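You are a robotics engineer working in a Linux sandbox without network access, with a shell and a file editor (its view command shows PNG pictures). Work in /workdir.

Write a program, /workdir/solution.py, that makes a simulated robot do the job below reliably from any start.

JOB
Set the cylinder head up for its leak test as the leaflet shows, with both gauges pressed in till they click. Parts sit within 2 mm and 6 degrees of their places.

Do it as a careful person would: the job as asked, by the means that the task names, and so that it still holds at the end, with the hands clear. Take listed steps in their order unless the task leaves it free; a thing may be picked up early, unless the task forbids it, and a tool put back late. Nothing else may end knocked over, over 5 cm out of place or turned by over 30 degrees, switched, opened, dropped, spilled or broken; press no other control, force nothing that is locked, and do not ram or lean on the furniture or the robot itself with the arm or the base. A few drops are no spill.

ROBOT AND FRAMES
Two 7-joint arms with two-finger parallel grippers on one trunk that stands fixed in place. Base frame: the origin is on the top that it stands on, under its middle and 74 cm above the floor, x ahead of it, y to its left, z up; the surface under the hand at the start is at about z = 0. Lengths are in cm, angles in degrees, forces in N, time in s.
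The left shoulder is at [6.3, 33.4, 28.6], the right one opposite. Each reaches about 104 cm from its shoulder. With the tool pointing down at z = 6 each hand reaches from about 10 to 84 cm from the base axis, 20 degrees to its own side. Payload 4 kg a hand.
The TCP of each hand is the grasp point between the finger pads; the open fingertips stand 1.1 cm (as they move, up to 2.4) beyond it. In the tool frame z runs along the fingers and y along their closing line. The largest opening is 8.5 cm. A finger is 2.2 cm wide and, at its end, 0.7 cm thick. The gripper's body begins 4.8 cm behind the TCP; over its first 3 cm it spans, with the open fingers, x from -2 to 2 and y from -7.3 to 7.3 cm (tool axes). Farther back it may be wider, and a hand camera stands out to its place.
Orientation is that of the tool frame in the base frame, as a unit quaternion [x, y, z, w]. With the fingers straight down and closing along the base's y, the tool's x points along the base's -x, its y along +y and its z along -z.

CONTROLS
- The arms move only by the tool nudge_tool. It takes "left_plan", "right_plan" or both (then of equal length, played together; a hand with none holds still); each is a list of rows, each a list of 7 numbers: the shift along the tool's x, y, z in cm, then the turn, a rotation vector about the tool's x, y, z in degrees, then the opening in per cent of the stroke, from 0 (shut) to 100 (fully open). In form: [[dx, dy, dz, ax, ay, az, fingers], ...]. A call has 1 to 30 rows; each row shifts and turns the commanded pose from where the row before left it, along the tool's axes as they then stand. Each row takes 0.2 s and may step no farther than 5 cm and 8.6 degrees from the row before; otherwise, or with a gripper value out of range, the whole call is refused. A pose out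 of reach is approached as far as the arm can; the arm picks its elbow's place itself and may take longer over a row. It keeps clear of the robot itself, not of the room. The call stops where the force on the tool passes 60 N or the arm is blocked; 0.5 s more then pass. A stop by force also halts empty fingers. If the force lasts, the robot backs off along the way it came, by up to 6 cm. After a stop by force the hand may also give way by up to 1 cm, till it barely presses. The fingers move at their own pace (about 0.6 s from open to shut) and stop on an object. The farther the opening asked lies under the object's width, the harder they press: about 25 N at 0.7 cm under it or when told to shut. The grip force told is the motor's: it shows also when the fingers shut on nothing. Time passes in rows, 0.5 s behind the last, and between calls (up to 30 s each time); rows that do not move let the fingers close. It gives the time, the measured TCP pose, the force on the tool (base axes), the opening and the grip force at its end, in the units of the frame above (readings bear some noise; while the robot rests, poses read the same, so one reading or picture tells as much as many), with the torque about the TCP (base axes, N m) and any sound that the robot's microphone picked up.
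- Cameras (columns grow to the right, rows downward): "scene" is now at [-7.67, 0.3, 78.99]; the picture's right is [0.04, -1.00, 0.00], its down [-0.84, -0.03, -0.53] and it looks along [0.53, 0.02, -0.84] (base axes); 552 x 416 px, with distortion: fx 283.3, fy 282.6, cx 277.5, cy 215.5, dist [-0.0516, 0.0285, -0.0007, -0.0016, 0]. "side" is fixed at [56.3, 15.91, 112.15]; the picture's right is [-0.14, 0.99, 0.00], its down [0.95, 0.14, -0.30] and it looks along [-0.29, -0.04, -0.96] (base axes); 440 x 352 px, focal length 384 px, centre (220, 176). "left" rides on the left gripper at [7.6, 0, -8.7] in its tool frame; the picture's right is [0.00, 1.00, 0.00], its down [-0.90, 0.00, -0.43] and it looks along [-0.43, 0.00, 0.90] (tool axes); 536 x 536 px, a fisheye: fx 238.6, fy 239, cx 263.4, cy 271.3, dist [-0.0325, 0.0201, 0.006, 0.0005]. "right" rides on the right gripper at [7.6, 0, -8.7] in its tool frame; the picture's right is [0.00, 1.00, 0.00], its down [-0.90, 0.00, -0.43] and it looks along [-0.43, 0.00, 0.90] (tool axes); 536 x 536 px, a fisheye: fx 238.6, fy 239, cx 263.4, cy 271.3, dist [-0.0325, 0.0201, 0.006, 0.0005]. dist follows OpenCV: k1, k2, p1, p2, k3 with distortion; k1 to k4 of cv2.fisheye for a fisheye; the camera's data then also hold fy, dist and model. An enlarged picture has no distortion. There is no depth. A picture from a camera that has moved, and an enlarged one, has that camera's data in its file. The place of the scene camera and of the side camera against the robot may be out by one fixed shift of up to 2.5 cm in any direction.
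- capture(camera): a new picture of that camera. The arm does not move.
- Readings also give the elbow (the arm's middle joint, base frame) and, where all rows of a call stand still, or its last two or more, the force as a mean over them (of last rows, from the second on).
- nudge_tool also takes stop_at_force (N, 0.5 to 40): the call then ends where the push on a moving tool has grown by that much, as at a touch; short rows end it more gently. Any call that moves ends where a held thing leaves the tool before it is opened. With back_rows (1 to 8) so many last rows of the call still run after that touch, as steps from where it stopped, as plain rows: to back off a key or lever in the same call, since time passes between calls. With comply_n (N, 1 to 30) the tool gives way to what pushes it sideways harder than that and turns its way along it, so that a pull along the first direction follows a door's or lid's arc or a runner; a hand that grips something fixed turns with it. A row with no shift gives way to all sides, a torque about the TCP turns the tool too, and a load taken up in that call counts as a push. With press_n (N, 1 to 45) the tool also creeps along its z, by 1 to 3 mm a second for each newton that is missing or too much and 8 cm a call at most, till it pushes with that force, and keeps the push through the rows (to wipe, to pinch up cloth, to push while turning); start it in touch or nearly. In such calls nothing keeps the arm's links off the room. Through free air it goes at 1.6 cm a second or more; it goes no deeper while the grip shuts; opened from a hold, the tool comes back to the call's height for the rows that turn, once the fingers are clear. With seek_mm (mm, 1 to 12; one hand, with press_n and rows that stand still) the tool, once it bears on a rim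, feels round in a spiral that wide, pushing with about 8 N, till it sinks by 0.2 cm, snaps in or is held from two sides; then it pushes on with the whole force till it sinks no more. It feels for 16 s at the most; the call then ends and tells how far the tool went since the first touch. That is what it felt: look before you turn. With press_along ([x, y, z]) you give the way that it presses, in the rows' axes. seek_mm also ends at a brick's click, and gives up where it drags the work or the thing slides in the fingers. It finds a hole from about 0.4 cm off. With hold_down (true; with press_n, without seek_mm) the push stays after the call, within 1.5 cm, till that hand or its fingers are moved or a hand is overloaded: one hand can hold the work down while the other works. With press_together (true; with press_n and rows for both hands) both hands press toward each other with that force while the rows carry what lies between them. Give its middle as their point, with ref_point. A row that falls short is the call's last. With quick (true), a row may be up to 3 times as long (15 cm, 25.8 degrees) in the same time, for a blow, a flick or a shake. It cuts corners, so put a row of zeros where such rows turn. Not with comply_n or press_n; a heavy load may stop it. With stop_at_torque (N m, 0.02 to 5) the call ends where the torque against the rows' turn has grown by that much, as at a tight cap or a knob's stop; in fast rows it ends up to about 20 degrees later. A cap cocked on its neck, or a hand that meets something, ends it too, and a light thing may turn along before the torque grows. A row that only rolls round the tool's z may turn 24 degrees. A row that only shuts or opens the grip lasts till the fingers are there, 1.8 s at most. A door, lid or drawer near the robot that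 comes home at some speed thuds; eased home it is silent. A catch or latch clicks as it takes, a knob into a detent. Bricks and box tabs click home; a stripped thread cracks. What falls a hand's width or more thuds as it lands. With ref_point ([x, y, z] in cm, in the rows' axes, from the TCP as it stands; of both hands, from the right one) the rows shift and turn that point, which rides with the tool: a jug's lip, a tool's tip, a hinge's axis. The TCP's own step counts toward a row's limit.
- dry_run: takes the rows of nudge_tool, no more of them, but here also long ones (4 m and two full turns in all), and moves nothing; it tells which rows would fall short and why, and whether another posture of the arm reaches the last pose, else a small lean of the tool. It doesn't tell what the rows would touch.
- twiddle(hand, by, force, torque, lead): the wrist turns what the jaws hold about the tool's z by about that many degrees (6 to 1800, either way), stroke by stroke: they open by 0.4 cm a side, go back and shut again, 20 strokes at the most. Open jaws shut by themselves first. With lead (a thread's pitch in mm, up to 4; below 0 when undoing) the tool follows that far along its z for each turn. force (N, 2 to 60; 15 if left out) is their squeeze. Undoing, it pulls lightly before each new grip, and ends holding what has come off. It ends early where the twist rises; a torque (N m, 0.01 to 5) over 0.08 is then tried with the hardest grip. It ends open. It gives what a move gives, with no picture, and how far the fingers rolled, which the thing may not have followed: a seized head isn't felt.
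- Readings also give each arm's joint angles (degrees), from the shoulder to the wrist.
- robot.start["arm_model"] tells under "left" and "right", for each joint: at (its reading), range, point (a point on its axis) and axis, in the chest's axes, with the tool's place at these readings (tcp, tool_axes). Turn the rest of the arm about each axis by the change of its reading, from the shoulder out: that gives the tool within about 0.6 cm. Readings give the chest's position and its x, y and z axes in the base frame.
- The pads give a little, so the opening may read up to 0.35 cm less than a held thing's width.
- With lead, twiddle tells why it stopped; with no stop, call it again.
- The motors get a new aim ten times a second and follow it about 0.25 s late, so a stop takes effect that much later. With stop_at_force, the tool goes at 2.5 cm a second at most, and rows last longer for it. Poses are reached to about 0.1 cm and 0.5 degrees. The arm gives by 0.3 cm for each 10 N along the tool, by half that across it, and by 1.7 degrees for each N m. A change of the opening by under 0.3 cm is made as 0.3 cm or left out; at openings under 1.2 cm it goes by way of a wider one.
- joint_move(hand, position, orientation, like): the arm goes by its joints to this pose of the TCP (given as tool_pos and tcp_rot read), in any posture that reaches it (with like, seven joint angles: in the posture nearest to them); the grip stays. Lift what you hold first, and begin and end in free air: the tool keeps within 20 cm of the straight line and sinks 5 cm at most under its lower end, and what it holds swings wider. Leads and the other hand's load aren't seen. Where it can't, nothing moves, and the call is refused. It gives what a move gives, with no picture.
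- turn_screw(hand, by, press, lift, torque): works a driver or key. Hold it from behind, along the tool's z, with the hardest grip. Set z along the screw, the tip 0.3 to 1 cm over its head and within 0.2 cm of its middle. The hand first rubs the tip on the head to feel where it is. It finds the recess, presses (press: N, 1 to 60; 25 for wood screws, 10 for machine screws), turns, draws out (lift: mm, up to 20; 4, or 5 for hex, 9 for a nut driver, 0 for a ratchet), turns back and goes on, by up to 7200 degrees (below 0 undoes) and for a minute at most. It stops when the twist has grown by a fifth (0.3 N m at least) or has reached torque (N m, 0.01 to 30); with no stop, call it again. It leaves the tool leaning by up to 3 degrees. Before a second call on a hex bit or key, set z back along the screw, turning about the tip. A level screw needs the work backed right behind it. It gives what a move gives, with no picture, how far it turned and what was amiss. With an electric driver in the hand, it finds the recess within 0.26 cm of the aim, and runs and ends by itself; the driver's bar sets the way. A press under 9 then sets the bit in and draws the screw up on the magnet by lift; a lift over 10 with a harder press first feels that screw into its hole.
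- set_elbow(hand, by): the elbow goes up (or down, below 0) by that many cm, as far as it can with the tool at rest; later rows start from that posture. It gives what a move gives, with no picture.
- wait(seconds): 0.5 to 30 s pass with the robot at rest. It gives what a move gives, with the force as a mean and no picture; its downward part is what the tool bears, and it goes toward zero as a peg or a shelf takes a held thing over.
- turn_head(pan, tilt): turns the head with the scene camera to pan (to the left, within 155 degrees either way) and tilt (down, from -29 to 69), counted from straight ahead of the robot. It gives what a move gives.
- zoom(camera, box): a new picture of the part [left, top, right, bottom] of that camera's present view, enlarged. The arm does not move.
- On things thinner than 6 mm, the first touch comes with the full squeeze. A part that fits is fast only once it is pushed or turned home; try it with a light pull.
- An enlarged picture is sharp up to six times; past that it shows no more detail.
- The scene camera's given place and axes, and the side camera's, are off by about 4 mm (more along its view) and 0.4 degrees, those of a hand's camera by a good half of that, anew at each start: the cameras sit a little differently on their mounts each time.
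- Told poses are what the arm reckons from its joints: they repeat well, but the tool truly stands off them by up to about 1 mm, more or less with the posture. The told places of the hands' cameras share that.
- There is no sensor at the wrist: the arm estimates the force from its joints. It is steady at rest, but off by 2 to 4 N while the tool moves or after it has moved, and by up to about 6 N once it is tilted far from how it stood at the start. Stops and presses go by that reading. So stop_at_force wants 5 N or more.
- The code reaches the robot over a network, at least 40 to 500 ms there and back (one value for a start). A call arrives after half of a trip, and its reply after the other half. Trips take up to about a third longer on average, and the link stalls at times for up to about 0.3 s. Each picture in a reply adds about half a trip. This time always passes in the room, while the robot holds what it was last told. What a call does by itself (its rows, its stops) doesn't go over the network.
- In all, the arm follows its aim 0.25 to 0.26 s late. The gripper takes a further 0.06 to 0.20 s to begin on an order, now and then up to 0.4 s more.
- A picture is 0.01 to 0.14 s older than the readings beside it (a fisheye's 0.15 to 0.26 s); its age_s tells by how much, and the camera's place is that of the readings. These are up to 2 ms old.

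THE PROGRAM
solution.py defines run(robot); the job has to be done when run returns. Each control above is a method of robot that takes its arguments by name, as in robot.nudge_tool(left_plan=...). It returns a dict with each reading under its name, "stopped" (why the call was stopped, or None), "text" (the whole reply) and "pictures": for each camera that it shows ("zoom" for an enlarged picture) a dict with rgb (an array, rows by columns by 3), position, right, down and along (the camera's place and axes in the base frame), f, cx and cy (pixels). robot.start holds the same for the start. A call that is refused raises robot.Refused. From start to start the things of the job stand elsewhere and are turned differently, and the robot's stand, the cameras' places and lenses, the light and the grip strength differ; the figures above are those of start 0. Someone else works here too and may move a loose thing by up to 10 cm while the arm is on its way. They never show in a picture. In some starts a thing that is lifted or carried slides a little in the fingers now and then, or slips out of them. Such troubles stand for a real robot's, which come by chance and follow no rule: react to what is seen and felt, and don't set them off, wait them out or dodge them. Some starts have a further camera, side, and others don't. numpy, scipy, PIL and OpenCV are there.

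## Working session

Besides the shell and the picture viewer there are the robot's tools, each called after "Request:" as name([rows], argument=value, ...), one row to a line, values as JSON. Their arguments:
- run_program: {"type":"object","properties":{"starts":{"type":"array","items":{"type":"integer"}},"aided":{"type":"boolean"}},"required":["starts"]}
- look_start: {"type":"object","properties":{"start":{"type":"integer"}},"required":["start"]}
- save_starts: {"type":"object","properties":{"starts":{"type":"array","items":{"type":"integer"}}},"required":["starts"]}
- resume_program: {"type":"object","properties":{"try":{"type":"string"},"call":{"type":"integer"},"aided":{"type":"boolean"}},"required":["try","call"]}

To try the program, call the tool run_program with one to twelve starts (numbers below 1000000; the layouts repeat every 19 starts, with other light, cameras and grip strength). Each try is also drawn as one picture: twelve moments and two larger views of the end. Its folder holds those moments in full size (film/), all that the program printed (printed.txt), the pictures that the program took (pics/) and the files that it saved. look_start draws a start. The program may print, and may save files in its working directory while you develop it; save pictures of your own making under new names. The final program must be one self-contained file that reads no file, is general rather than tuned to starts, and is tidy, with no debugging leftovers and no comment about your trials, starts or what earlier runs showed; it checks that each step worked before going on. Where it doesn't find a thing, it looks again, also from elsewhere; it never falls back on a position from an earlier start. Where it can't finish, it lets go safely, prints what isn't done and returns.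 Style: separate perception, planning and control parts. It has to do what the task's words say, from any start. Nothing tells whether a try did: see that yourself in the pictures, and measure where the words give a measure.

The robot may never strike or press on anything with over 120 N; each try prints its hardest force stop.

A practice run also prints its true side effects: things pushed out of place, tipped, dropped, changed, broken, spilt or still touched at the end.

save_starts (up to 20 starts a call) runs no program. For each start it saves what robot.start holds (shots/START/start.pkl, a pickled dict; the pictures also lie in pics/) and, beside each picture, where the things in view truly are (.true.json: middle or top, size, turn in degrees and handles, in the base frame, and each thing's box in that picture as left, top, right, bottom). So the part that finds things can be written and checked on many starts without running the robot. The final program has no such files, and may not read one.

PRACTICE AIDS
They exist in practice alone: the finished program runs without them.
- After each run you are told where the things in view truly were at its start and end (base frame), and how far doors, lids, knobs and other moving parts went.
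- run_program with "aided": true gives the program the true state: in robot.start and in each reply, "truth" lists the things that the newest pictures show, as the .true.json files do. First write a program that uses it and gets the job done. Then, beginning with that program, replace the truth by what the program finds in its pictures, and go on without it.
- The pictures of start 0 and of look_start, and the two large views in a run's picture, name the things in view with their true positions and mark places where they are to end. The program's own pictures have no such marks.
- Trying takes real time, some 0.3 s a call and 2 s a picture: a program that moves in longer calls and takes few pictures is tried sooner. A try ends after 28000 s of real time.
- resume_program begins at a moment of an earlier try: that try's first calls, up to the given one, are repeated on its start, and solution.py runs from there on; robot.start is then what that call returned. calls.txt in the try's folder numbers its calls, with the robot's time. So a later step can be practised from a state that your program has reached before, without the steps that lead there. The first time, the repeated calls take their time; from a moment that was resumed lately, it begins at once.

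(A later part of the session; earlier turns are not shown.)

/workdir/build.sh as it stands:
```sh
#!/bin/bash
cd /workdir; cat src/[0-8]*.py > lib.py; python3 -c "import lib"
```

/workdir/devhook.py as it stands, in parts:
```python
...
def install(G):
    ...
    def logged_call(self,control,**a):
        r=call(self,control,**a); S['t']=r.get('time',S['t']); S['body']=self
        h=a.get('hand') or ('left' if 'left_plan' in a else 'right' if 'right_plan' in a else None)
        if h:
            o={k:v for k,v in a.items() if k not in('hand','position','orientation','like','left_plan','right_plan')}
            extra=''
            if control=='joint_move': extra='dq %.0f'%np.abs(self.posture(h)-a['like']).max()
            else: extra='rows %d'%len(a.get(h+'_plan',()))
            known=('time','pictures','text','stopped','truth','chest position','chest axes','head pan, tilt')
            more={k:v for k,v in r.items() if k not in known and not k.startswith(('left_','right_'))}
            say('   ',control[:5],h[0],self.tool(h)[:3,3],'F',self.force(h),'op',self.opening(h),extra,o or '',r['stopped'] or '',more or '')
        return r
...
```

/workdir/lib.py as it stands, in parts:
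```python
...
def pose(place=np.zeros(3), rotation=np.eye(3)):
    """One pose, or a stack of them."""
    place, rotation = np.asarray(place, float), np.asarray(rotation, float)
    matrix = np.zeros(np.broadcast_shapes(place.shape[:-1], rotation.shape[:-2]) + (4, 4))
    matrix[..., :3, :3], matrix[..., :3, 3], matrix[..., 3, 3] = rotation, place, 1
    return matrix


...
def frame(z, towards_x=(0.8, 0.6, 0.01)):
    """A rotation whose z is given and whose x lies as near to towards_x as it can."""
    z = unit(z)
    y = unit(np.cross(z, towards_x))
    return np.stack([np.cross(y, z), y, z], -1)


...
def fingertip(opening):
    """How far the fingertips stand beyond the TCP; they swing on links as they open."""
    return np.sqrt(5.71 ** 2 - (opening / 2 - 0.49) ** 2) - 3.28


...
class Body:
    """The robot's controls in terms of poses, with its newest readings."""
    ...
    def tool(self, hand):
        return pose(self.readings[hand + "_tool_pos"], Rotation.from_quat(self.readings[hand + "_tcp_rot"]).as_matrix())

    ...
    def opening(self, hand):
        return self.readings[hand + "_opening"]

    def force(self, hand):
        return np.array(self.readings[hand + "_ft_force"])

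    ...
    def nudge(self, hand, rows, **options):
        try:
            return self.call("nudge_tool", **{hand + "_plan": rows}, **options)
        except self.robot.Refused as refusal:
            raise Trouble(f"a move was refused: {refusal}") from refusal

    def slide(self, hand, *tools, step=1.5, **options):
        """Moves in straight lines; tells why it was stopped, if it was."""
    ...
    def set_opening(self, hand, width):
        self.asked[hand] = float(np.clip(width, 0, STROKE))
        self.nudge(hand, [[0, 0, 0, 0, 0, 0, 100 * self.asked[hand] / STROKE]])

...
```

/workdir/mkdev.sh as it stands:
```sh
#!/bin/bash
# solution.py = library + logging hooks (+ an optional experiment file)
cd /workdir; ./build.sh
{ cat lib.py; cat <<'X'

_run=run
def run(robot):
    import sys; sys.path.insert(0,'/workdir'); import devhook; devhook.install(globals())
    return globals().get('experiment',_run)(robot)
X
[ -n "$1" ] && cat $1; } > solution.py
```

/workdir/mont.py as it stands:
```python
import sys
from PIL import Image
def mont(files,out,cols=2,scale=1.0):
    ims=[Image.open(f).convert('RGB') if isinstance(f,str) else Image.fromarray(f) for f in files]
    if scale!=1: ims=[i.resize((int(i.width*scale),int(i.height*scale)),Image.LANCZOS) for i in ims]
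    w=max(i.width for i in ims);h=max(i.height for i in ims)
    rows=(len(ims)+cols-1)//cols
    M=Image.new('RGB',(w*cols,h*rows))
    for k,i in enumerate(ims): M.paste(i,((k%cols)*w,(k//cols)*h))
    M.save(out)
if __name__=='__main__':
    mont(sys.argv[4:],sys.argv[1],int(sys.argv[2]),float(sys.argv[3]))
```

```bash
cd /workdir; cut -c1-190 runs/011_start8/trace.txt | sed -n '40,125p'
```

```text
  90.1     nudge l [25.82 46.63 21.86] F [-1.1 -0.8 -1.3] op 4.84 rows 1   {"left joints allow a turn about the tool's z of": [50.0, -360.0]}
  93.0     joint l [32.92 32.26 16.55] F [ 0.9  1.3 -0.4] op 4.84 dq 1   
  95.1   view 13 l
  95.1   spot intake valve 0.67 [32.96 32.3   4.87] d [-0.04 -0.02 -0.  ] 0.1
  97.6     nudge l [32.97 32.26 12.57] F [1.3 0.7 1.4] op 4.84 rows 4 {'stop_at_force': 7}  {"left joints allow a turn about the tool's z of": [140.0, -360.0]}
 100.5     nudge l [32.98 32.26 12.56] F [1.2 0.6 1.3] op 4.84 rows 1   {"left joints allow a turn about the tool's z of": [140.0, -360.0]}
 102.3     nudge l [32.86 32.38 12.57] F [ 1.3 -0.2  0.9] op 4.84 rows 1   {"left joints allow a turn about the tool's z of": [140.0, -360.0]}
 104.2     nudge l [32.87 32.27 12.54] F [ 1.5 -0.2  0.4] op 4.84 rows 1   {"left joints allow a turn about the tool's z of": [140.0, -360.0]}
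 106.1     nudge l [32.92 32.27 10.42] F [ 0.5 -0.4 -0.5] op 4.84 rows 7 {'stop_at_force': 7}  {"left joints allow a turn about the tool's z of": [140.0, -360.0]}
 107.8     nudge l [32.93 32.26 10.45] F [ 0.4 -0.5 -0.3] op 3.16 rows 1   {"left joints allow a turn about the tool's z of": [140.0, -360.0]}
 110.7     nudge l [32.89 32.29 16.5 ] F [ 0.2 -0.3 -0.7] op 3.16 rows 5 {'stop_at_force': 15}  {"left joints allow a turn about the tool's z of": [40.0, -320.0]}
 112.8   view 14 l
 112.8   in_hand intake valve 0.78 tip in tool [-0.05  0.09 10.02] was [ 0.   -0.   10.07] turn 0.5 t0.0
 112.8 INSERT left intake valve | real 64
 116.0     joint l [38.98 -6.23 34.23] F [-0.6 -0.5 -1.7] op 3.16 dq 2   
 117.8     joint l [29.54 -7.65 23.58] F [-0.6 -1.4 -0.9] op 3.16 dq 3   
 118.9   view 15 l
 118.9   in_hand intake valve 0.86 tip in tool [-0.05  0.08 10.03] was [-0.05  0.09 10.02] turn 0.1 t0.0
 118.9   register cylinder head 0.85 [-0.02  0.03 -0.  ] [ 0. -0. -0.]
 120.5     nudge l [29.56 -7.6  21.44] F [-1.6  0.4 -0.1] op 3.16 rows 2 {'stop_at_force': 7}  {"left joints allow a turn about the tool's z of": [90.0, -360.0]}
 122.6   view 16 l
 122.6   in_hand intake valve 0.80 tip in tool [-0.05  0.08 10.03] was [-0.05  0.08 10.03] turn 0.0 t0.0
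 122.6   register cylinder head 0.89 [-0.03  0.05 -0.  ] [ 0.  0. -0.]
 124.5     nudge l [29.55 -7.63 18.56] F [-0.2 -0.1  0.2] op 3.16 rows 2 {'stop_at_force': 7}  {"left joints allow a turn about the tool's z of": [90.0, -360.0]}
 127.4     nudge l [29.54 -7.62 18.55] F [-0.1 -0.2  0.1] op 3.16 rows 1   {"left joints allow a turn about the tool's z of": [90.0, -360.0]}
 129.3     nudge l [29.45 -7.59 18.53] F [ 0.4 -0.2 -0.3] op 3.16 rows 1   {"left joints allow a turn about the tool's z of": [100.0, -360.0]}
 132.9     nudge l [29.56 -7.6  18.58] F [-0.1  0.3 -0.1] op 3.16 rows 1   {"left joints allow a turn about the tool's z of": [90.0, -360.0]}
 137.8     nudge l [29.53 -7.59 13.18] F [ 2.7 -0.3 -1.9] op 3.16 rows 18 {'stop_at_force': 8}  {"left joints allow a turn about the tool's z of": [90.0, -360.0]}
 138.7     nudge l [29.45 -7.62 13.18] F [ 1.1 -1.1 -1.6] op 4.21 rows 1   {"left joints allow a turn about the tool's z of": [90.0, -360.0]}
 140.3     nudge l [29.5  -7.66 20.19] F [-1.4  0.5 -2.1] op 4.21 rows 5   {"left joints allow a turn about the tool's z of": [90.0, -360.0]}
 142.4   view 17 l
 142.4 CHOOSE left intake valve | real 74
 142.4   picks intake valve [27.33 37.92  4.86] 24 w3.2 pitch -15 op 4.8 cost 1.8 z[-0.14  0.22 -0.97] lift [0. 0. 6.] t4.1
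 142.4 TAKE left  | real 78
 147.6     nudge l [29.51 -7.67 20.16] F [-1.4  0.4 -1.9] op 4.81 rows 1   {"left joints allow a turn about the tool's z of": [90.0, -360.0]}
 153.3     joint l [28.3  36.23 16.33] F [ 0.7 -2.4  2.7] op 4.81 dq 0   
 155.5   view 18 l
 155.5   spot intake valve 0.75 [27.33 37.84  4.86] d [-0.   -0.08 -0.  ] 0.1
 158.0     nudge l [27.78 37.07 12.37] F [ 1.3 -2.8  0.4] op 4.81 rows 4 {'stop_at_force': 7}  {"left joints allow a turn about the tool's z of": [220.0, -330.0]}
 163.1     nudge l [27.51 37.41 10.54] F [ 1.5 -1.   2. ] op 4.81 rows 7 {'stop_at_force': 7}  {"left joints allow a turn about the tool's z of": [220.0, -330.0]}
 164.6     nudge l [27.52 37.41 10.54] F [ 1.5 -0.9  2.3] op 3.16 rows 1   {"left joints allow a turn about the tool's z of": [220.0, -330.0]}
 167.5     nudge l [27.46 37.5  16.53] F [ 0.  -1.5 -2.2] op 3.16 rows 5 {'stop_at_force': 15}  {"left joints allow a turn about the tool's z of": [140.0, -220.0]}
 169.7   view 19 l
 169.7   in_hand intake valve 0.86 tip in tool [2.29 0.08 9.8 ] was [ 2.24 -0.    9.78] turn 0.5 t0.0
 169.7 INSERT left intake valve | real 86
 172.8     joint l [23.41 39.02 23.25] F [ 0.5  0.5 -1.8] op 3.16 dq 1   
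 176.3     joint l [29.36 -3.97 23.61] F [ 1.9 -0.1 -0.4] op 3.16 dq 0   
 178.6   view 20 l
 178.6   in_hand intake valve 0.85 tip in tool [2.28 0.1  9.82] was [2.29 0.08 9.8 ] turn 0.2 t0.0
 178.6   register cylinder head 0.85 [-0.05 -0.02  0.  ] [ 0. -0. -0.]
 180.2     nudge l [29.39 -3.94 21.46] F [ 0.3 -2.   1.3] op 3.16 rows 2 {'stop_at_force': 7}  {"left joints allow a turn about the tool's z of": [170.0, -260.0]}
 182.4   view 21 l
 182.4   in_hand intake valve 0.85 tip in tool [2.28 0.1  9.83] was [2.28 0.1  9.82] turn 0.1 t0.0
 182.4   register cylinder head 0.88 [-0.07 -0.05 -0.  ] [ 0. -0. -0.]
 184.3     nudge l [29.32 -3.95 18.68] F [-0.3  0.6 -0.7] op 3.16 rows 2 {'stop_at_force': 7}  {"left joints allow a turn about the tool's z of": [170.0, -260.0]}
 188.2     nudge l [29.29 -4.07 18.63] F [-0.4 -0.4 -1.7] op 3.16 rows 1   {"left joints allow a turn about the tool's z of": [170.0, -260.0]}
 193.4     nudge l [29.28 -4.05 13.22] F [ 0.3 -1.1 -0.1] op 3.16 rows 18 {'stop_at_force': 8}  {"left joints allow a turn about the tool's z of": [170.0, -260.0]}
 194.4     nudge l [29.29 -4.06 13.21] F [ 0.8 -2.1 -0.6] op 4.21 rows 1   {"left joints allow a turn about the tool's z of": [170.0, -260.0]}
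 196.1     nudge l [29.33 -4.13 20.24] F [-1.4  2.1  0.4] op 4.21 rows 5   {"left joints allow a turn about the tool's z of": [170.0, -260.0]}
 198.2   view 22 l
 198.2 CHOOSE left intake valve | real 98
 198.2   picks intake valve [26.6 27.5  4.8] 8 w3.2 pitch -15 op 4.8 cost 1.3 z[-0.15  0.22 -0.96] lift [0. 0. 6.] t2.9
 198.2 TAKE left  | real 101
 202.2     nudge l [29.33 -4.13 20.21] F [-1.3  2.1  0.4] op 4.81 rows 1   {"left joints allow a turn about the tool's z of": [170.0, -260.0]}
 204.6     joint l [27.77 25.9  16.27] F [0.3 0.2 0.7] op 4.81 dq 2   
 206.7   view 23 l
 206.7   spot intake valve 0.84 [26.61 27.42  4.8 ] d [ 0.01 -0.08 -0.  ] 0.2
 209.2     nudge l [27.19 26.55 12.32] F [ 1.3 -0.5 -0.2] op 4.81 rows 4 {'stop_at_force': 7}  {"left joints allow a turn about the tool's z of": [240.0, -310.0]}
 213.3     nudge l [27.2  26.64 12.32] F [ 1.3 -0.8 -0.8] op 4.81 rows 1   {"left joints allow a turn about the tool's z of": [240.0, -310.0]}
 216.1     nudge l [27.21 26.64 12.32] F [ 1.4 -0.6 -0.7] op 4.81 rows 1   {"left joints allow a turn about the tool's z of": [240.0, -310.0]}
 218.0     nudge l [27.07 26.63 12.33] F [ 1.5 -0.3 -0.7] op 4.81 rows 1   {"left joints allow a turn about the tool's z of": [240.0, -310.0]}
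 219.9     nudge l [26.9  27.03 10.47] F [ 0.6 -0.9 -0.1] op 4.81 rows 7 {'stop_at_force': 7}  {"left joints allow a turn about the tool's z of": [240.0, -310.0]}
 221.6     nudge l [26.9  27.03 10.48] F [ 0.8 -0.7  0.1] op 3.13 rows 1   {"left joints allow a turn about the tool's z of": [240.0, -310.0]}
 224.6     nudge l [26.86 27.11 16.47] F [0.1 0.5 0.4] op 3.13 rows 5 {'stop_at_force': 15}  {"left joints allow a turn about the tool's z of": [160.0, -210.0]}
 225.6   view 24 l
 225.6   in_hand intake valve 0.81 tip in tool [ 2.3  -0.09  9.73] was [ 2.24 -0.    9.78] turn 0.9 t0.0
 225.6 INSERT left intake valve | real 109
 229.0     joint l [18.46 20.27 18.59] F [ 3.  -0.2  0.8] op 3.13 dq 1   
 230.8     joint l [31.87 17.03 22.22] F [ 1.9 -1.1 -1.8] op 3.13 dq 1   
 232.3     joint l [29.58  2.9  23.58] F [ 0.7 -1.8 -0.4] op 3.13 dq 2   
 234.4   view 25 l
 234.4   in_hand intake valve 0.83 tip in tool [ 2.3  -0.12  9.74] was [ 2.3  -0.09  9.73] turn 0.2 t0.0
 234.4   register cylinder head 0.94 [-0.01 -0.06 -0.  ] [-0.  0. -0.]
 236.1     nudge l [29.6   2.91 21.38] F [1.1 1.4 0.2] op 3.13 rows 2 {'stop_at_force': 7}  {"left joints allow a turn about the tool's z of": [200.0, -280.0]}
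 238.2   view 26 l
 238.2   in_hand intake valve 0.78 tip in tool [ 2.27 -0.12  9.76] was [ 2.3  -0.12  9.74] turn 0.1 t0.0
```

```bash
cd /workdir; sed -i "s/if k not in known and not k.startswith(('left_','right_'))/if k not in known and not k.startswith(('left','right'))/" devhook.py; f(){ sed -E 's/ +\{"(left|right) joints allow[^]]*\]\}?//; s/stop_at_force/saf/' $1 | cut -c1-170; }; f runs/011_start8/trace.txt | awk '/CHOOSE right/{p=1} p' | grep -v "rows 1 *$" | head -120
```

```text
 570.0 CHOOSE right dowel | real 258
 570.0   picks dowel [ 23.16 -22.05   1.61] 9 w1.2 pitch 15 op 2.8 cost 3.2 z[-0.26 -0.   -0.97] lift [0. 0. 4.] t1.8
 570.0 TAKE right  | real 259
 590.0     joint r [ 24.73 -22.04   9.93] F [-1.4  0.2 -1.3] op 2.73 dq 1   
 591.1   view 62 r
 591.1   spot dowel 0.88 [ 23.24 -22.07   1.61] d [ 0.08 -0.03  0.  ] 0.0
 593.6     nudge r [ 23.78 -22.04   6.07] F [0.3 1.1 0.7] op 2.73 rows 4 {'saf': 7}
 597.7     nudge r [ 23.3  -22.1    4.14] F [-0.5  0.6 -0.1] op 2.73 rows 7 {'saf': 7}
 601.0     nudge r [ 23.3  -22.02   8.16] F [-0.5 -0.2 -1.3] op 1.19 rows 3 {'saf': 15}
 603.1   view 63 r
 603.1   in_hand dowel 0.82 tip in tool [-0.93  0.02  3.71] was [-0.94 -0.    3.72] turn 0.6 t0.0
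 603.1 INSERT right dowel | real 268
 605.5     joint r [ 43.38 -24.85  11.6 ] F [ 0.2  0.2 -1.3] op 1.19 dq 2   
 607.2     joint r [ 31.49 -11.39  17.43] F [-1.5  0.4 -1.5] op 1.19 dq 1   
 609.3   view 64 r
 609.3   in_hand dowel 0.80 tip in tool [-0.84  0.03  3.52] was [-0.93  0.02  3.71] turn 1.3 t0.2
 609.3   register cylinder head 0.62 [-0.01 -0.   -0.  ] [ 0.  0. -0.]
 611.2     nudge r [ 31.51 -11.53  14.99] F [-1.9 -0.2 -1.4] op 1.19 rows 2 {'saf': 7}
 612.2   view 65 r
 612.2   in_hand dowel 0.80 tip in tool [-0.83  0.03  3.53] was [-0.84  0.03  3.52] turn 0.3 t0.0
 612.2   register cylinder head 0.64 [-0.01 -0.01 -0.  ] [ 0.  0. -0.]
 613.2     nudge r [ 31.62 -11.46  14.58] F [-0.8 -1.  -1.4] op 1.19 rows 1 {'saf': 7}
 621.3     nudge r [ 31.58 -11.47  13.33] F [-3.5  1.7  1.9] op 1.19 rows 5 {'saf': 10}
 624.2     nudge r [ 31.63 -11.52  20.22] F [ 0.   1.4 -0.1] op 2.15 rows 5
 626.3   view 66 r
 626.3 CHOOSE right dowel | real 279
 626.3   picks dowel [ 23.29 -26.53   1.3 ] 0  t0.6
 626.3 !! TROUBLE no grip
 629.7     nudge r [ 31.58 -11.6   28.26] F [ 0.   0.4 -0.6] op 3.16 rows 6
 629.7 CHOOSE right test plate | real 280
 629.7   picks test plate [ 38.86 -33.63   2.35] 8 w2.0 pitch -0 op 3.6 cost 1.3 z[ 0.  0. -1.] lift [0. 0. 4.] t0.5
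 629.7 TAKE right  | real 280
 636.8     joint r [ 38.82 -33.69  12.  ] F [-0.7  1.3 -0.3] op 3.65 dq 0   
 637.9   view 67 r
 637.9   spot test plate 0.86 [ 38.82 -33.76   2.36] d [-0.04 -0.13  0.02] 0.2
 640.4     nudge r [ 38.79 -33.78   7.92] F [ 1.   0.4 -1.4] op 3.65 rows 4 {'saf': 7}
 644.6     nudge r [ 38.79 -33.82   5.96] F [ 0.4  0.4 -1.2] op 3.65 rows 7 {'saf': 7}
 648.0     nudge r [ 38.8  -33.77   9.96] F [ 0.5  1.6 -5. ] op 2.2 rows 3 {'saf': 15}
 649.0   view 68 r
 649.0   in_hand test plate 0.59 tip in tool [0.   0.05 4.57] was [ 0.   -0.    4.61] turn 0.9 t2.2
 649.0 INSERT right test plate | real 289
 655.1     joint r [ 43.53 -32.2   21.69] F [-1.8  2.  -5.8] op 2.2 dq 3   
 657.9     joint r [22.97 -9.4  24.84] F [ 1.6  1.1 -6. ] op 2.2 dq 0   
 660.7     joint r [27.51 -0.03 19.53] F [-0.4  0.6 -4.9] op 2.2 dq 1   
 662.8   view 69 r
 662.8   in_hand test plate 0.56 tip in tool [0.03 0.04 4.58] was [0.   0.05 4.57] turn 0.7 t1.8
 662.8   register cylinder head 0.64 [-0.    0.01 -0.  ] [ 0. -0.  0.]
 666.3     nudge r [27.4   0.05 17.34] F [ 1.1  1.4 -5.9] op 2.2 rows 2 {'saf': 7}
 668.5   view 70 r
 668.5   in_hand test plate 0.61 tip in tool [0.03 0.04 4.58] was [0.03 0.04 4.58] turn 0.1 t2.3
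 668.5   register cylinder head 0.74 [0.03 0.01 0.  ] [ 0.  0. -0.]
 671.8     nudge r [27.53  0.02 16.94] F [-0.2  2.1 -5. ] op 2.2 rows 1 {'saf': 7}
 679.2     nudge r [27.42  0.04 15.16] F [-0.3  1.8  3.1] op 2.2 rows 7 {'saf': 12}
 682.6     nudge r [27.39  0.01 21.98] F [-0.5  0.  -2.5] op 3.04 rows 5
 684.8   view 71 r
 684.8 CHOOSE right gauge | real 313
 684.8   picks gauge [ 23.41 -33.06   2.68] 24 w4.2 pitch 15 op 5.8 cost 1.5 z[-0.26  0.04 -0.96] lift [0. 0. 4.] t4.3
 684.8 TAKE right  | real 317
 693.2     joint r [ 31.61 -30.85  14.03] F [ 0.1  1.5 -0.7] op 5.77 dq 1   
 695.0     joint r [ 25.4  -33.39  11.44] F [-0.3  0.5 -0.1] op 5.77 dq 1   
 697.1   view 72 r
 697.1   spot gauge 0.92 [ 23.45 -33.01   2.68] d [ 0.03  0.05 -0.  ] 0.0
 699.6     nudge r [ 24.44 -33.16   7.58] F [-0.8  0.8 -0.8] op 5.77 rows 4 {'saf': 7}
 708.1     nudge r [ 23.98 -33.07   5.57] F [-0.7 -0.4 -1.2] op 5.77 rows 7 {'saf': 7}
 711.9     nudge r [ 23.98 -33.09   9.63] F [ 0.4  1.  -1.2] op 4.21 rows 3 {'saf': 15}
 714.0   view 73 r
 714.0   in_hand gauge 0.85 tip in tool [-0.78  0.01  5.22] was [-0.93 -0.    5.18] turn 0.6 t0.0
 714.0 INSERT right gauge | real 329
 716.8     joint r [ 31.39 -22.82  16.35] F [ 0.2  0.7 -2. ] op 4.21 dq 1   
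 718.7     joint r [27.93 -6.33 21.47] F [ 1.4  0.1 -0.8] op 4.21 dq 0   
 720.8   view 74 r
 720.8   in_hand gauge 0.85 tip in tool [-0.78 -0.    5.21] was [-0.78  0.01  5.22] turn 0.2 t0.0
 720.8   register test plate 0.73 [ 0.    0.02 -0.  ] [ 0.  0. -0.]
 722.4     nudge r [28.01 -6.4  19.19] F [1.  0.4 0. ] op 4.21 rows 2 {'saf': 7}
 723.5   view 75 r
 723.5   in_hand gauge 0.87 tip in tool [-0.77 -0.01  5.19] was [-0.78 -0.    5.21] turn 0.2 t0.0
 723.5   register test plate 0.71 [0.   0.02 0.  ] [ 0. -0. -0.]
 724.5     nudge r [28.01 -6.36 18.81] F [ 0.  -0.2 -0.8] op 4.21 rows 1 {'saf': 7}
 730.4     nudge r [28.   -6.29 17.12] F [-0.3 -0.4  8.2] op 4.21 rows 7 {'saf': 36}
 733.7     nudge r [28.03 -6.3  23.82] F [-0.6  1.  -0.2] op 5.28 rows 5
 735.9   view 76 r
 735.9 CHOOSE right gauge | real 346
 735.9   picks gauge [ 20.88 -46.26   2.3 ] 24 w4.2 pitch -15 op 5.8 cost 1.5 z[-0.25  0.07 -0.97] lift [0. 0. 4.] t3.7
 735.9 TAKE right  | real 349
 745.7     joint r [ 22.78 -46.81  11.06] F [ 0.4  0.8 -0.1] op 5.77 dq 0   
 747.9   view 77 r
 747.9   spot gauge 0.89 [ 20.86 -46.22   2.3 ] d [-0.03  0.04 -0.  ] 0.1
 750.4     nudge r [ 21.8  -46.46   7.11] F [-0.5  0.   1.7] op 5.77 rows 4 {'saf': 7}
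 759.0     nudge r [ 21.22 -46.33   5.19] F [-0.4  0.8 -0.4] op 5.77 rows 7 {'saf': 7}
 762.8     nudge r [ 21.31 -46.33   9.27] F [ 0.6  0.6 -2.7] op 4.21 rows 3 {'saf': 15}
 764.9   view 78 r
 764.9   in_hand gauge 0.86 tip in tool [0.93 0.02 5.12] was [ 0.93 -0.    5.18] turn 0.7 t0.1
 764.9 INSERT right gauge | real 360
 768.9     joint r [46.03 -2.54 26.21] F [ 0.   0.5 -1.9] op 4.21 dq 1   
 771.0     joint r [27.85  6.34 21.37] F [ 0.5  0.9 -3. ] op 4.21 dq 0   
 773.1   view 79 r
 773.1   in_hand gauge 0.82 tip in tool [0.93 0.04 5.11] was [0.93 0.02 5.12] turn 0.2 t0.1
 773.1   register test plate 0.64 [-0.01 -0.01  0.  ] [0. 0. 0.]
 774.7     nudge r [27.8   6.31 19.14] F [ 0.9  1.5 -1.5] op 4.21 rows 2 {'saf': 7}
 777.9   view 80 r
 777.9   in_hand gauge 0.83 tip in tool [0.93 0.05 5.1 ] was [0.93 0.04 5.11] turn 0.1 t0.0
 777.9   register test plate 0.75 [-0.02 -0.01  0.  ] [0. 0. 0.]
 778.9     nudge r [27.79  6.28 18.78] F [-0.1  0.9 -1.3] op 4.21 rows 1 {'saf': 7}
 787.5     nudge r [27.82  6.29 17.11] F [-0.6  0.   4.9] op 4.21 rows 7 {'saf': 36}
 790.5     nudge r [27.8   6.32 23.92] F [-1.  -0.5 -1.3] op 5.28 rows 5
 794.7   view 81 r
 800.9     joint r [ 37.78 -44.84  36.74] F [-0.4  1.6 -0.9] op 5.28 dq 3   
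```

```bash
cd /workdir; f(){ sed -E 's/ +\{"(left|right) joints allow[^]]*\]\}?//; s/stop_at_force/saf/' $1 | cut -c1-190; }; f runs/011_start7/trace.txt | grep -v "rows 1 *$" | awk '/CHOOSE left/{p=1} p' | head -75
```

```text
  96.8 CHOOSE left intake valve | real 66
  96.8   picks intake valve [29.93  8.93 15.16] 0  t6.7
  96.8   picks intake valve [27.85 24.67  4.87] 24 w3.2 pitch -0 op 4.8 cost 1.6 z[-0.02  0.01 -1.  ] lift [0. 0. 6.] t4.0
  96.8 TAKE left  | real 77
 133.6     joint l [28.06 24.58 16.56] F [ 2.5 -1.1 -0.1] op 4.85 dq 5   
 136.2   view 13 l
 136.2   spot intake valve 0.74 [27.95 24.56  4.87] d [ 0.09 -0.11  0.  ] 0.1
 139.4     nudge l [28.18 24.51 12.56] F [ 1.2 -0.1  1.8] op 4.85 rows 4 {'saf': 7}
 150.3     nudge l [28.09 24.42 10.46] F [ 2.1 -0.1  0.7] op 4.85 rows 7 {'saf': 7}
 155.0     nudge l [28.03 24.46 16.47] F [ 1.7 -1.1 -0.5] op 3.15 rows 4 {'saf': 15}
 157.6   view 14 l
 157.6   in_hand intake valve 0.64 tip in tool [-0.35 -0.03 10.32] was [ 0.   -0.   10.07] turn 0.6 t0.8
 157.6 INSERT left intake valve | real 90
 162.4     joint l [28.4  27.88 25.63] F [ 0.7 -0.1  0.1] op 3.15 dq 2   
 165.7     joint l [29.26 -7.52 23.91] F [ 1.4 -0.1  1.2] op 3.15 dq 1   
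 168.3   view 15 l
 168.3   in_hand intake valve 0.78 tip in tool [-0.98 -0.07 10.29] was [-0.35 -0.03 10.32] turn 3.8 t0.2
 168.3   register cylinder head 0.85 [ 0.03 -0.02  0.  ] [ 0. -0.  0.]
 170.7     nudge l [29.43 -7.46 21.71] F [ 1.3 -1.1 -0.4] op 3.15 rows 2 {'saf': 7}
 173.3   view 16 l
 173.3   in_hand intake valve 0.81 tip in tool [-0.96 -0.09 10.27] was [-0.98 -0.07 10.29] turn 0.1 t0.0
 173.3   register cylinder head 0.89 [ 0.02 -0.03 -0.  ] [ 0. -0. -0.]
 175.9     nudge l [29.37 -7.4  18.8 ] F [ 2.  -0.1 -0.3] op 3.15 rows 2 {'saf': 7}
 186.3     nudge l [29.4  -7.4  18.02] F [ 0.4 -0.1  0.8] op 3.15 rows 20 {'saf': 8} stopped in row 6 (left hand): the force on the tool changed by as much as was asked; the commanded pose n
 187.6     nudge l [29.41 -7.41 18.01] F [ 0.4 -0.1  0.6] op 4.22 rows 1, 'heard': 'thud'}
 189.4     nudge l [29.36 -7.39 25.09] F [-0.4 -0.4  0.1] op 4.25 rows 5
 192.1   view 17 l
 192.1 CHOOSE left intake valve | real 103
 192.1   picks intake valve [29.93  8.93 15.16] 0  t5.4
 192.1   picks intake valve [33.34 18.83  4.81] 8 w3.2 pitch -0 op 4.8 cost 1.0 z[-0.02 -0.   -1.  ] lift [0. 0. 6.] t3.3
 192.1 TAKE left  | real 112
 205.5     joint l [44.28 31.12 15.72] F [ 1.7  0.2 -0.4] op 4.81 dq 2   
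 207.4     joint l [33.59 18.82 16.5 ] F [ 0.7 -0.2  2.2] op 4.81 dq 1   
 210.1   view 18 l
 210.1   spot intake valve 0.80 [33.45 18.79  4.81] d [ 0.12 -0.04  0.  ] 0.1
 213.3     nudge l [33.64 18.84 12.48] F [1.3 0.5 0.8] op 4.81 rows 4 {'saf': 7}
 224.0     nudge l [33.62 18.83 10.44] F [0.7 0.7 0.7] op 4.81 rows 7 {'saf': 7}
 228.8     nudge l [33.59 18.85 16.48] F [ 1.1 -0.4  0.6] op 3.15 rows 5 {'saf': 15}
 231.5   view 19 l
 231.5   in_hand intake valve 0.68 tip in tool [-0.15 -0.11 10.06] was [ 0.   -0.   10.07] turn 1.1 t0.7
 231.5 INSERT left intake valve | real 122
 235.4     joint l [33.15 -9.36 33.64] F [ 1.1 -0.3  1.6] op 3.15 dq 1   
 237.4     joint l [29.55 -3.41 23.66] F [ 1.9 -0.3  0.1] op 3.15 dq 2   
 238.7   view 20 l
 238.7   in_hand intake valve 0.75 tip in tool [-0.16 -0.12 10.05] was [-0.15 -0.11 10.06] turn 0.2 t0.0
 238.7   register cylinder head 0.86 [ 0.02 -0.02  0.  ] [ 0. -0. -0.]
 241.0     nudge l [29.58 -3.35 21.4 ] F [0.7 1.3 0.9] op 3.15 rows 2 {'saf': 7}
 243.7   view 21 l
 243.7   in_hand intake valve 0.84 tip in tool [-0.18 -0.13 10.05] was [-0.16 -0.12 10.05] turn 0.2 t0.0
 243.7   register cylinder head 0.82 [ 0.02 -0.04  0.  ] [ 0. -0. -0.]
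 246.2     nudge l [29.52 -3.37 18.59] F [ 1.4 -0.2  0.4] op 3.15 rows 2 {'saf': 7}
 253.5     nudge l [29.57 -3.38 12.93] F [ 1.9 -1.3 -0.1] op 3.15 rows 19 {'saf': 8}
 256.6     nudge l [29.59 -3.34 19.99] F [ 1.2 -0.3  0. ] op 4.25 rows 5
 259.2   view 22 l
 259.2 CHOOSE left intake valve | real 131
 259.2   picks intake valve [29.93  8.93 15.16] 0  t5.7
 259.2   picks intake valve [29.87 38.39  3.58] 24 w3.2 pitch 45 op 4.8 cost 3.4 z[-0.    0.42 -0.91] lift [0. 0. 4.] t8.5
 259.2 TAKE left  | real 145
 277.6     joint l [37.95  3.24 21.11] F [0.6 0.7 2. ] op 4.85 dq 0   
 280.5     joint l [38.67 40.04 15.25] F [3.3 0.  0.7] op 4.85 dq 4   
 282.3     joint l [29.26 31.64 12.36] F [ 2.4 -0.3  0.6] op 4.85 dq 4   
 284.9   view 23 l
 284.9   spot intake valve 0.65 [29.99 38.25  3.58] d [ 0.13 -0.14 -0.  ] 0.1
 288.1     nudge l [29.46 33.16  8.82] F [ 1.9 -0.2  1.4] op 4.85 rows 4 {'saf': 7}
 298.5     nudge l [29.42 33.66  7.99] F [ 2.4 -0.4  2.2] op 4.85 rows 7 {'saf': 7} stopped in row 5 (left hand): the force on the tool changed by as much as was asked; the commanded pose no
 298.5 !! TROUBLE touched
 301.7     nudge l [29.44 33.62 15.92] F [ 1.7  0.  -0.4] op 5.85 rows 6
 301.7 CHOOSE left intake valve | real 155
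 301.7   picks intake valve [29.93  8.93 15.16] 0  t5.0
 301.7   picks intake valve [29.99 38.25  3.58] 24 w3.2 pitch 60 op 4.8 cost 3.0 z[-0.06  0.17 -0.98] lift [0. 0. 5.] t5.0
 301.7 TAKE left  | real 165
 316.4     joint l [29.77 32.96 12.81] F [1.2 0.6 0.8] op 4.85 dq 1   
 319.1   view 24 l
 319.1   spot intake valve 0.78 [29.99 38.29  3.58] d [-0.01  0.04 -0.  ] 0.1
 322.2     nudge l [29.58 33.76  8.83] F [1.6 0.  1. ] op 4.85 rows 4 {'saf': 7}
```

```bash
cd /workdir; grep -h heard runs/011_start*/trace.txt | sed -E 's/"(left|right) joints allow[^]]*\]//' | cut -c1-220; grep "stopped in" runs/011_start7/trace.txt | head -1 | cut -c90-500; cd runs/011_start7; ls | head -20; python3 ../../mont.py ../../tmp/a.png 3 1 o013.png o014.png o015.png o016.png o019.png o021.png
```

```text
 187.6     nudge l [29.41 -7.41 18.01] F [ 0.4 -0.1  0.6] op 4.22 rows 1   {, 'heard': 'thud'}
 856.4     joint r [23.3  11.29 17.37] F [-1.1 -2.4 -1. ] op 1.15 dq 0   {'heard': 'thud'}
': 8} stopped in row 6 (left hand): the force on the tool changed by as much as was asked; the commanded pose now lies on the row's line, as far along as the tool got {"left joints allow a turn about the tool's z of": [110.0, -350.0], 'stopped in row 6 (left hand)': "the force on the tool changed by as much as was asked; the commanded pose now lies on the row's line, as far along as the tool got"}
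calls.txt
film
film.png
h014.pkl
h015.pkl
h016.pkl
h019.pkl
h020.pkl
h021.pkl
h025.pkl
h026.pkl
h027.pkl
h030.pkl
h031.pkl
h032.pkl
h035.pkl
h036.pkl
h037.pkl
h040.pkl
h041.pkl
```

View /workdir/tmp/a.png

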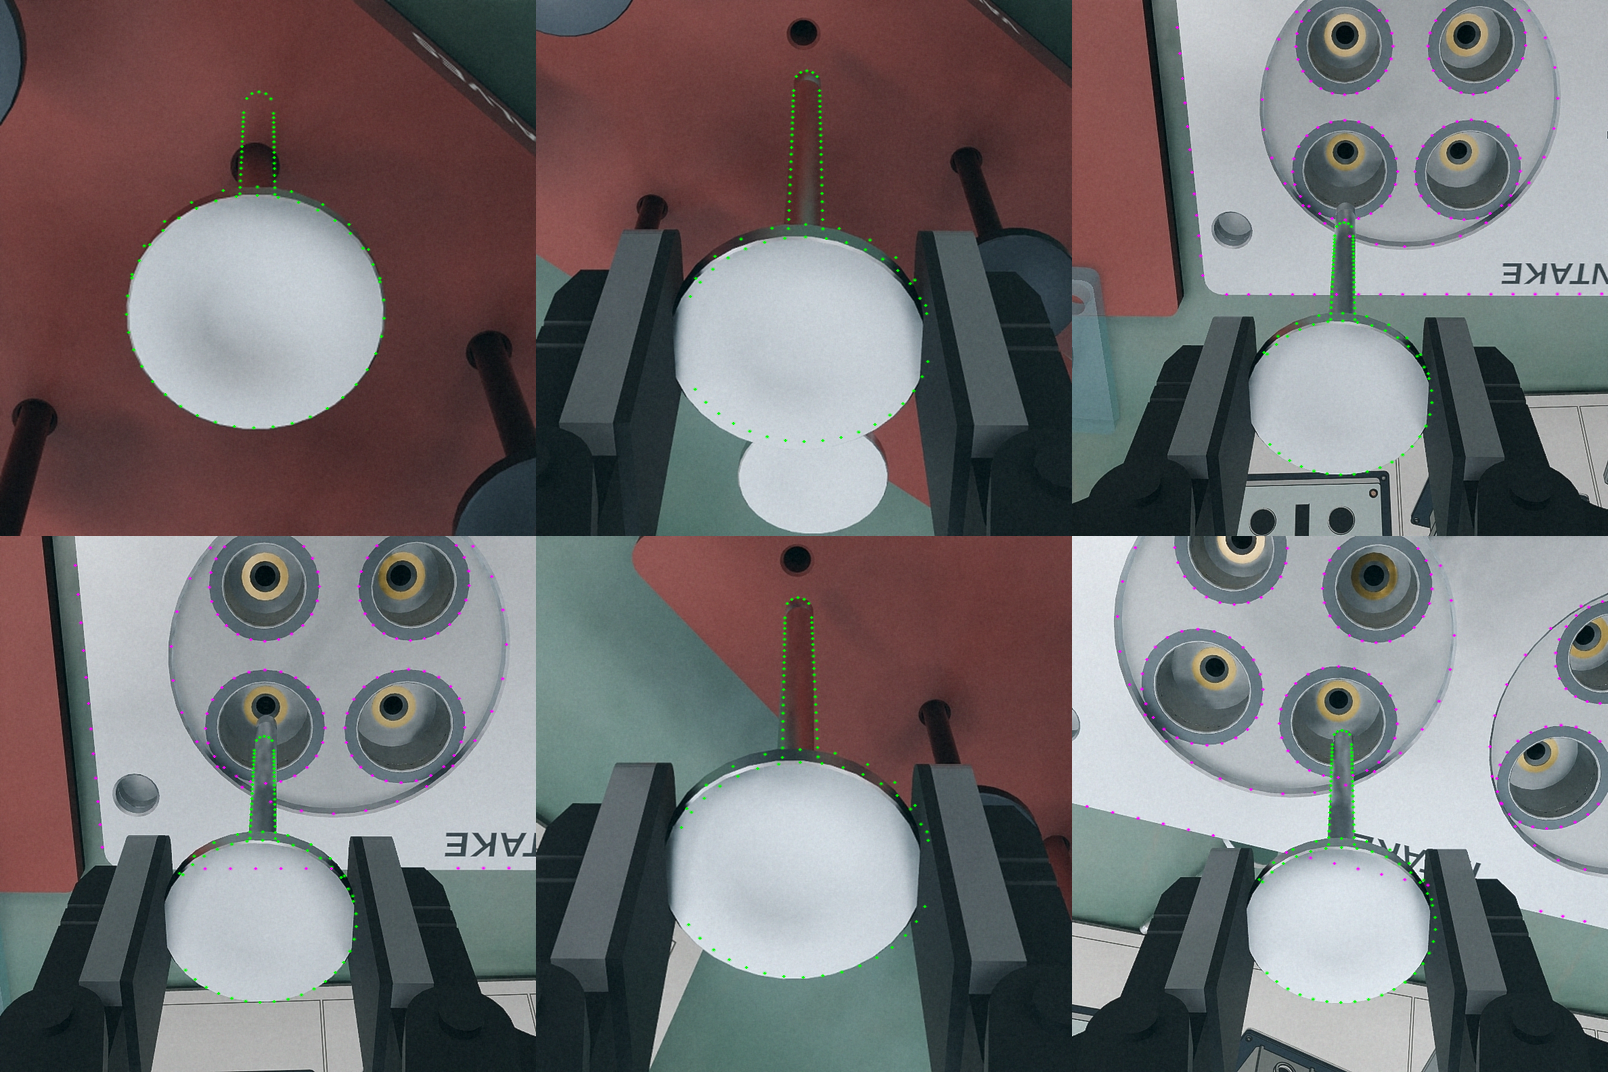

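```bash
cd /workdir; grep -n "" runs/011_start8/calls.txt | tail -22 | cut -c1-150; cat > tmp/e1.py <<'E'

def experiment(robot):
    body=Body(robot); h='right'
    def show(tag,r=None): print(tag,body.tool(h)[:3,3].round(2),body.force(h),body.opening(h),body.readings.get('heard'))
    down=frame(-Z,-X)
    body.set_opening(h,0)
    def go(p,R=down,**k): return body.slide(h,pose(p,R),**k)
    go(body.tool(h)[:3,3]*(1,1,0)+30*Z,step=3)
    tip=fingertip(0)
    # press the gauges
    for y in(-6.2,6.2):
        go((27.5,y,24),step=3); go((27.5,y,16.5+tip+.6))
        for k in range(12):
            r=body.nudge(h,[[0,0,.05,0,0,0,0]]*(12 if k==0 else 3)+[[0]*7]*2); print(y,round(body.tool(h)[2,3]-tip,2),body.force(h)[2],r.get('heard'),end=' | ')
            if body.force(h)[2]>40: break
        print(); go((27.5,y,24))
    # the finger's back against the deck's side
    go((27.5,-16,24),step=3)
    for d in(.3,.8,1.4,2.2,3.0,3.6,4.2,5):
        go((27.5,-17,10.6+1.1-d+tip),step=3); 
        go((27.5,-12.6-(1.8 if d<3.3 else 3.6),10.6+1.1-d+tip))
        s=go((27.5,-12.6,10.6+1.1-d+tip),step=.06,stop_at_force=6); print(d,round(-12.6-body.tool(h)[1,3],2),body.force(h)[1],bool(s),end=' | ')
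        go((27.5,-17,10.6+1.1-d+tip),step=3)
E
./mkdev.sh tmp/e1.py
```

```text
578:578 774.7 s nudge_tool
579:579 775.8 s wait
580:580 776.9 s wait
581:581 777.9 s wait
582:582 778.0 s zoom
583:583 778.9 s nudge_tool
584:584 780.0 s wait
585:585 780.7 s nudge_tool
586:586 781.8 s wait
587:587 782.5 s nudge_tool
588:588 783.6 s wait
589:589 784.6 s wait
590:590 785.4 s nudge_tool
591:591 787.5 s nudge_tool
592:592 788.9 s nudge_tool
593:593 790.5 s nudge_tool
594:594 791.5 s wait
595:595 792.6 s wait
596:596 793.6 s wait
597:597 794.7 s wait
598:598 794.8 s zoom
599:599 800.9 s joint_move
```

```bash
cd /workdir; sed -i 's/go((27.5,-1/go((23.2,-1/g' tmp/e1.py; ./mkdev.sh tmp/e1.py
```

```text
(no output)
```

Request:
resume_program(try="011_start8", call=599, aided=true)

```text
start 8: the program ran to its end; ended at 1468 s after 152 calls; force stops 0; side effects: none; picture: runs/012_start8/film.png
truly, at the start (base frame, cm): intake valve middle [27.2, 37.9, 4.8], turned -94.0 degrees; intake valve middle [32.9, 32.3, 4.8], turned -94.0 degrees; intake valve middle [26.6, 27.5, 4.8], turned -94.0 degrees; intake valve middle [32.3, 21.9, 4.8], turned -94.0 degrees; exhaust valve middle [33.2, 37.5, 4.8], turned -94.0 degrees; exhaust valve middle [26.9, 32.7, 4.8], turned -94.0 degrees; exhaust valve middle [32.6, 27.1, 4.8], turned -94.0 degrees; exhaust valve middle [26.3, 22.3, 4.8], turned -94.0 degrees; deck dowel middle [23.3, -22.1, 1.7], turned -89.0 degrees; deck dowel middle [23.3, -26.6, 1.7], turned -89.0 degrees; test plate middle [38.9, -33.7, 3.7], turned -60.0 degrees; vacuum gauge middle [23.4, -33.1, 2.7], turned -89.0 degrees; vacuum gauge middle [20.9, -46.3, 2.3], turned -19.0 degrees; leak test leaflet middle [56.4, 4.3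, 13.3], turned -89.0 degrees; test head middle [27.5, 0.0, 5.3], turned -90.0 degrees; valve board middle [29.8, 29.9, 1.7], turned -94.0 degrees
truly, at the end (base frame, cm): intake valve middle [29.6, -3.5, 6.0], turned -165.0 degrees; intake valve middle [29.5, -7.6, 6.0], turned -148.0 degrees; intake valve middle [29.6, 3.4, 6.0], turned -126.0 degrees; intake valve middle [29.6, 7.6, 6.0], turned -117.0 degrees; exhaust valve middle [25.5, -7.5, 6.0], turned 172.0 degrees; exhaust valve middle [25.5, -3.5, 6.0], turned -132.0 degrees; exhaust valve middle [25.5, 3.5, 6.0], turned -145.0 degrees; exhaust valve middle [25.5, 7.5, 6.0], turned -121.0 degrees; deck dowel middle [31.5, -11.4, 10.9], turned -105.0 degrees; deck dowel middle [23.3, -26.6, 1.7], turned -89.0 degrees; test plate middle [27.5, 0.0, 12.9], turned 90.0 degrees; vacuum gauge middle [27.5, -6.2, 14.1], turned -99.0 degrees; vacuum gauge middle [27.5, 6.2, 14.2], turned 12.0 degrees; test head middle [27.5, 0.0, 5.3], turned -90.0 degrees; leak test leaflet middle [56.4, 4.3, 13.3], turned -89.0 degrees; valve board middle [29.8, 29.9, 1.7], turned -93.0 degrees
-6.2 16.59 -2.0 None | -6.2 16.5 0.7 None | -6.2 16.49 3.0 None | -6.2 16.48 8.0 None | -6.2 16.47 10.4 None | -6.2 16.46 15.2 None | -6.2 16.36 15.5 snap | -6.2 16.36 20.7 None | -6.2 16.36 23.0 None | -6.2 16.36 27.8 None | -6.2 16.36 30.3 None | -6.2 16.36 35.2 None | 
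6.2 18.21 -1.5 None | 6.2 18.21 -1.4 None | 6.2 18.22 -1.6 None | 6.2 18.22 -1.4 None | 6.2 18.21 -1.4 None | 6.2 18.21 -1.5 None | 6.2 18.21 -1.4 None | 6.2 18.21 -1.4 None | 6.2 18.21 -1.6 None | 6.2 18.21 -1.3 None | 6.2 18.21 -1.5 None | 6.2 18.21 -1.5 None | 
0.3 -16.87 1.7 False | 0.8 -16.88 1.4 False | 1.4 -16.88 1.5 False | 2.2 -16.88 1.6 False | 3.0 -16.88 1.4 False | 3.6 -16.88 1.5 False | 4.2 -16.88 1.4 False | 5 -16.88 1.2 False |
```

```bash
cd /workdir; sed -i "s/if k not in known and not k.startswith(('left','right'))/if k not in known and not k.startswith(('left','right','stopped'))/; s/r\['stopped'\] or '',more/(r['stopped'] or '')[:90],more/" devhook.py; cut -c1-330 runs/012_start8/trace.txt | sed -n '1,6p;15,26p'
```

```text
 802.3     nudge r [ 37.78 -44.88  36.74] F [-0.4  1.4 -0.4] op 0.0 rows 1   
 803.5     nudge r [ 37.72 -44.93  30.03] F [-0.5  1.   0. ] op 0.0 rows 3   
 808.1     nudge r [27.67 -6.09 23.71] F [-0.5  1.8 -1.4] op 0.0 rows 14   
 809.3     nudge r [27.57 -6.28 19.5 ] F [-0.7  2.3 -1.3] op 0.0 rows 3   
 812.6     nudge r [27.56 -6.25 19.  ] F [ 0.   2.2 -2. ] op 0.0 rows 14   
 814.2     nudge r [27.54 -6.21 18.91] F [-0.6  1.6  0.7] op 0.0 rows 5   
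 828.2     nudge r [27.59 -6.23 18.77] F [-6.6 -1.  30.3] op 0.0 rows 5   
 829.8     nudge r [27.59 -6.23 18.77] F [-7.5 -1.5 35.2] op 0.0 rows 5   
 831.1     nudge r [27.45 -6.12 22.58] F [-0.8  0.8 -0.1] op 0.0 rows 4   
 833.1     nudge r [27.49  4.87 23.74] F [-0.6  1.2 -1.5] op 0.0 rows 5   
 834.3     nudge r [27.55  5.67 20.59] F [-0.6  1.2 -1.6] op 0.0 rows 3   
 837.6     nudge r [27.54  5.67 20.62] F [-0.5  1.4 -1.5] op 0.0 rows 14   
 839.2     nudge r [27.54  5.68 20.62] F [-0.6  1.1 -1.4] op 0.0 rows 5   
 840.7     nudge r [27.54  5.68 20.63] F [-0.5  1.4 -1.6] op 0.0 rows 5   
 842.3     nudge r [27.54  5.68 20.63] F [-0.3  1.3 -1.4] op 0.0 rows 5   
 843.9     nudge r [27.54  5.68 20.62] F [-0.5  1.4 -1.4] op 0.0 rows 5   
 845.5     nudge r [27.54  5.68 20.62] F [-0.5  1.5 -1.5] op 0.0 rows 5   
 847.0     nudge r [27.54  5.68 20.62] F [-0.4  1.3 -1.4] op 0.0 rows 5   
```

```bash
cd /workdir; cat > tmp/e1.py <<'E'

def experiment(robot):
    body=Body(robot) if 'arm_model' in robot.start and 'left' in robot.start['pictures'] else None
    h='right'
    if body is None: print('keys',list(robot.start)); return
    down=frame(-Z,-X); body.asked[h]=0
    def go(p,R=down,**k): return body.slide(h,pose(p,R),**k)
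    tip=fingertip(0)
    go((27.5,6.2,24),step=3); print(body.readings['text'])
    go((27.5,6.2,20),step=3); print(body.readings['text'])
    go((27.5,0,26),step=3); go((23.2,-17,26),step=3)
    for d in(.3,.8,1.4,2.2,3.0,3.6,4.2,5):
        go((23.2,-17,10.6+1.1-d+tip),step=3); 
        go((23.2,-12.6-(1.8 if d<3.3 else 3.6),10.6+1.1-d+tip))
        s=go((23.2,-12.6,10.6+1.1-d+tip),step=.06,stop_at_force=6); print(d,round(-12.6-body.tool(h)[1,3],2),body.force(h)[1],bool(s),end=' | ')
        go((23.2,-17,10.6+1.1-d+tip),step=3)
E
./mkdev.sh tmp/e1.py; grep -n " 831.1 " runs/012_start8/calls.txt
```

```text
618:618 831.1 s nudge_tool
```

Request:
resume_program(try="012_start8", call=618)

```text
start 8: the program ran to its end; ended at 831 s after 0 calls; force stops 0; side effects: none; picture: runs/013_start8/film.png
truly, at the start (base frame, cm): intake valve middle [27.2, 37.9, 4.8], turned -94.0 degrees; intake valve middle [32.9, 32.3, 4.8], turned -94.0 degrees; intake valve middle [26.6, 27.5, 4.8], turned -94.0 degrees; intake valve middle [32.3, 21.9, 4.8], turned -94.0 degrees; exhaust valve middle [33.2, 37.5, 4.8], turned -94.0 degrees; exhaust valve middle [26.9, 32.7, 4.8], turned -94.0 degrees; exhaust valve middle [32.6, 27.1, 4.8], turned -94.0 degrees; exhaust valve middle [26.3, 22.3, 4.8], turned -94.0 degrees; deck dowel middle [23.3, -22.1, 1.7], turned -89.0 degrees; deck dowel middle [23.3, -26.6, 1.7], turned -89.0 degrees; test plate middle [38.9, -33.7, 3.7], turned -60.0 degrees; vacuum gauge middle [23.4, -33.1, 2.7], turned -89.0 degrees; vacuum gauge middle [20.9, -46.3, 2.3], turned -19.0 degrees; leak test leaflet middle [56.4, 4.3, 13.3], turned -89.0 degrees; test head middle [27.5, 0.0, 5.3], turned -90.0 degrees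; valve board middle [29.8, 29.9, 1.7], turned -94.0 degrees
truly, at the end (base frame, cm): intake valve middle [29.6, -3.5, 6.0], turned -165.0 degrees; intake valve middle [29.5, -7.6, 6.0], turned -148.0 degrees; intake valve middle [29.6, 3.4, 6.0], turned -126.0 degrees; intake valve middle [29.6, 7.6, 6.0], turned -117.0 degrees; exhaust valve middle [25.5, -7.5, 6.0], turned 172.0 degrees; exhaust valve middle [25.5, -3.5, 6.0], turned -132.0 degrees; exhaust valve middle [25.5, 3.5, 6.0], turned -145.0 degrees; exhaust valve middle [25.5, 7.5, 6.0], turned -121.0 degrees; deck dowel middle [31.5, -11.4, 10.9], turned -105.0 degrees; deck dowel middle [23.3, -26.6, 1.7], turned -89.0 degrees; test plate middle [27.5, 0.0, 12.9], turned 90.0 degrees; vacuum gauge middle [27.5, -6.2, 14.1], turned -99.0 degrees; vacuum gauge middle [27.5, 6.2, 14.2], turned 12.0 degrees; test head middle [27.5, 0.0, 5.3], turned -90.0 degrees; leak test leaflet middle [56.4, 4.3, 13.3], turned -89.0 degrees; gauge board middle [30.4, -32.0, 0.7], turned -89.0 degrees
keys ['stopped', 'text', 'time', 'left_tool_pos', 'left_tcp_rot', 'left_ft_force', 'left_wrist_torque', 'left_opening', 'left_finger_force', 'left_joint angles', 'left_elbow', 'right_tool_pos', 'right_tcp_rot', 'right_ft_force', 'right_wrist_torque', 'right_opening', 'right_finger_force', 'right_joint angles', 'right_elbow', "right joints allow a turn about the tool's z of", 'chest position', 'chest axes', 'head pan, tilt', 'pictures', 'arm_model']
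```

```bash
cd /workdir; sed -i "s/    body=Body(robot) if.*/    body=Body(robot)/" tmp/e1.py; ./mkdev.sh tmp/e1.py
```

```text
(no output)
```

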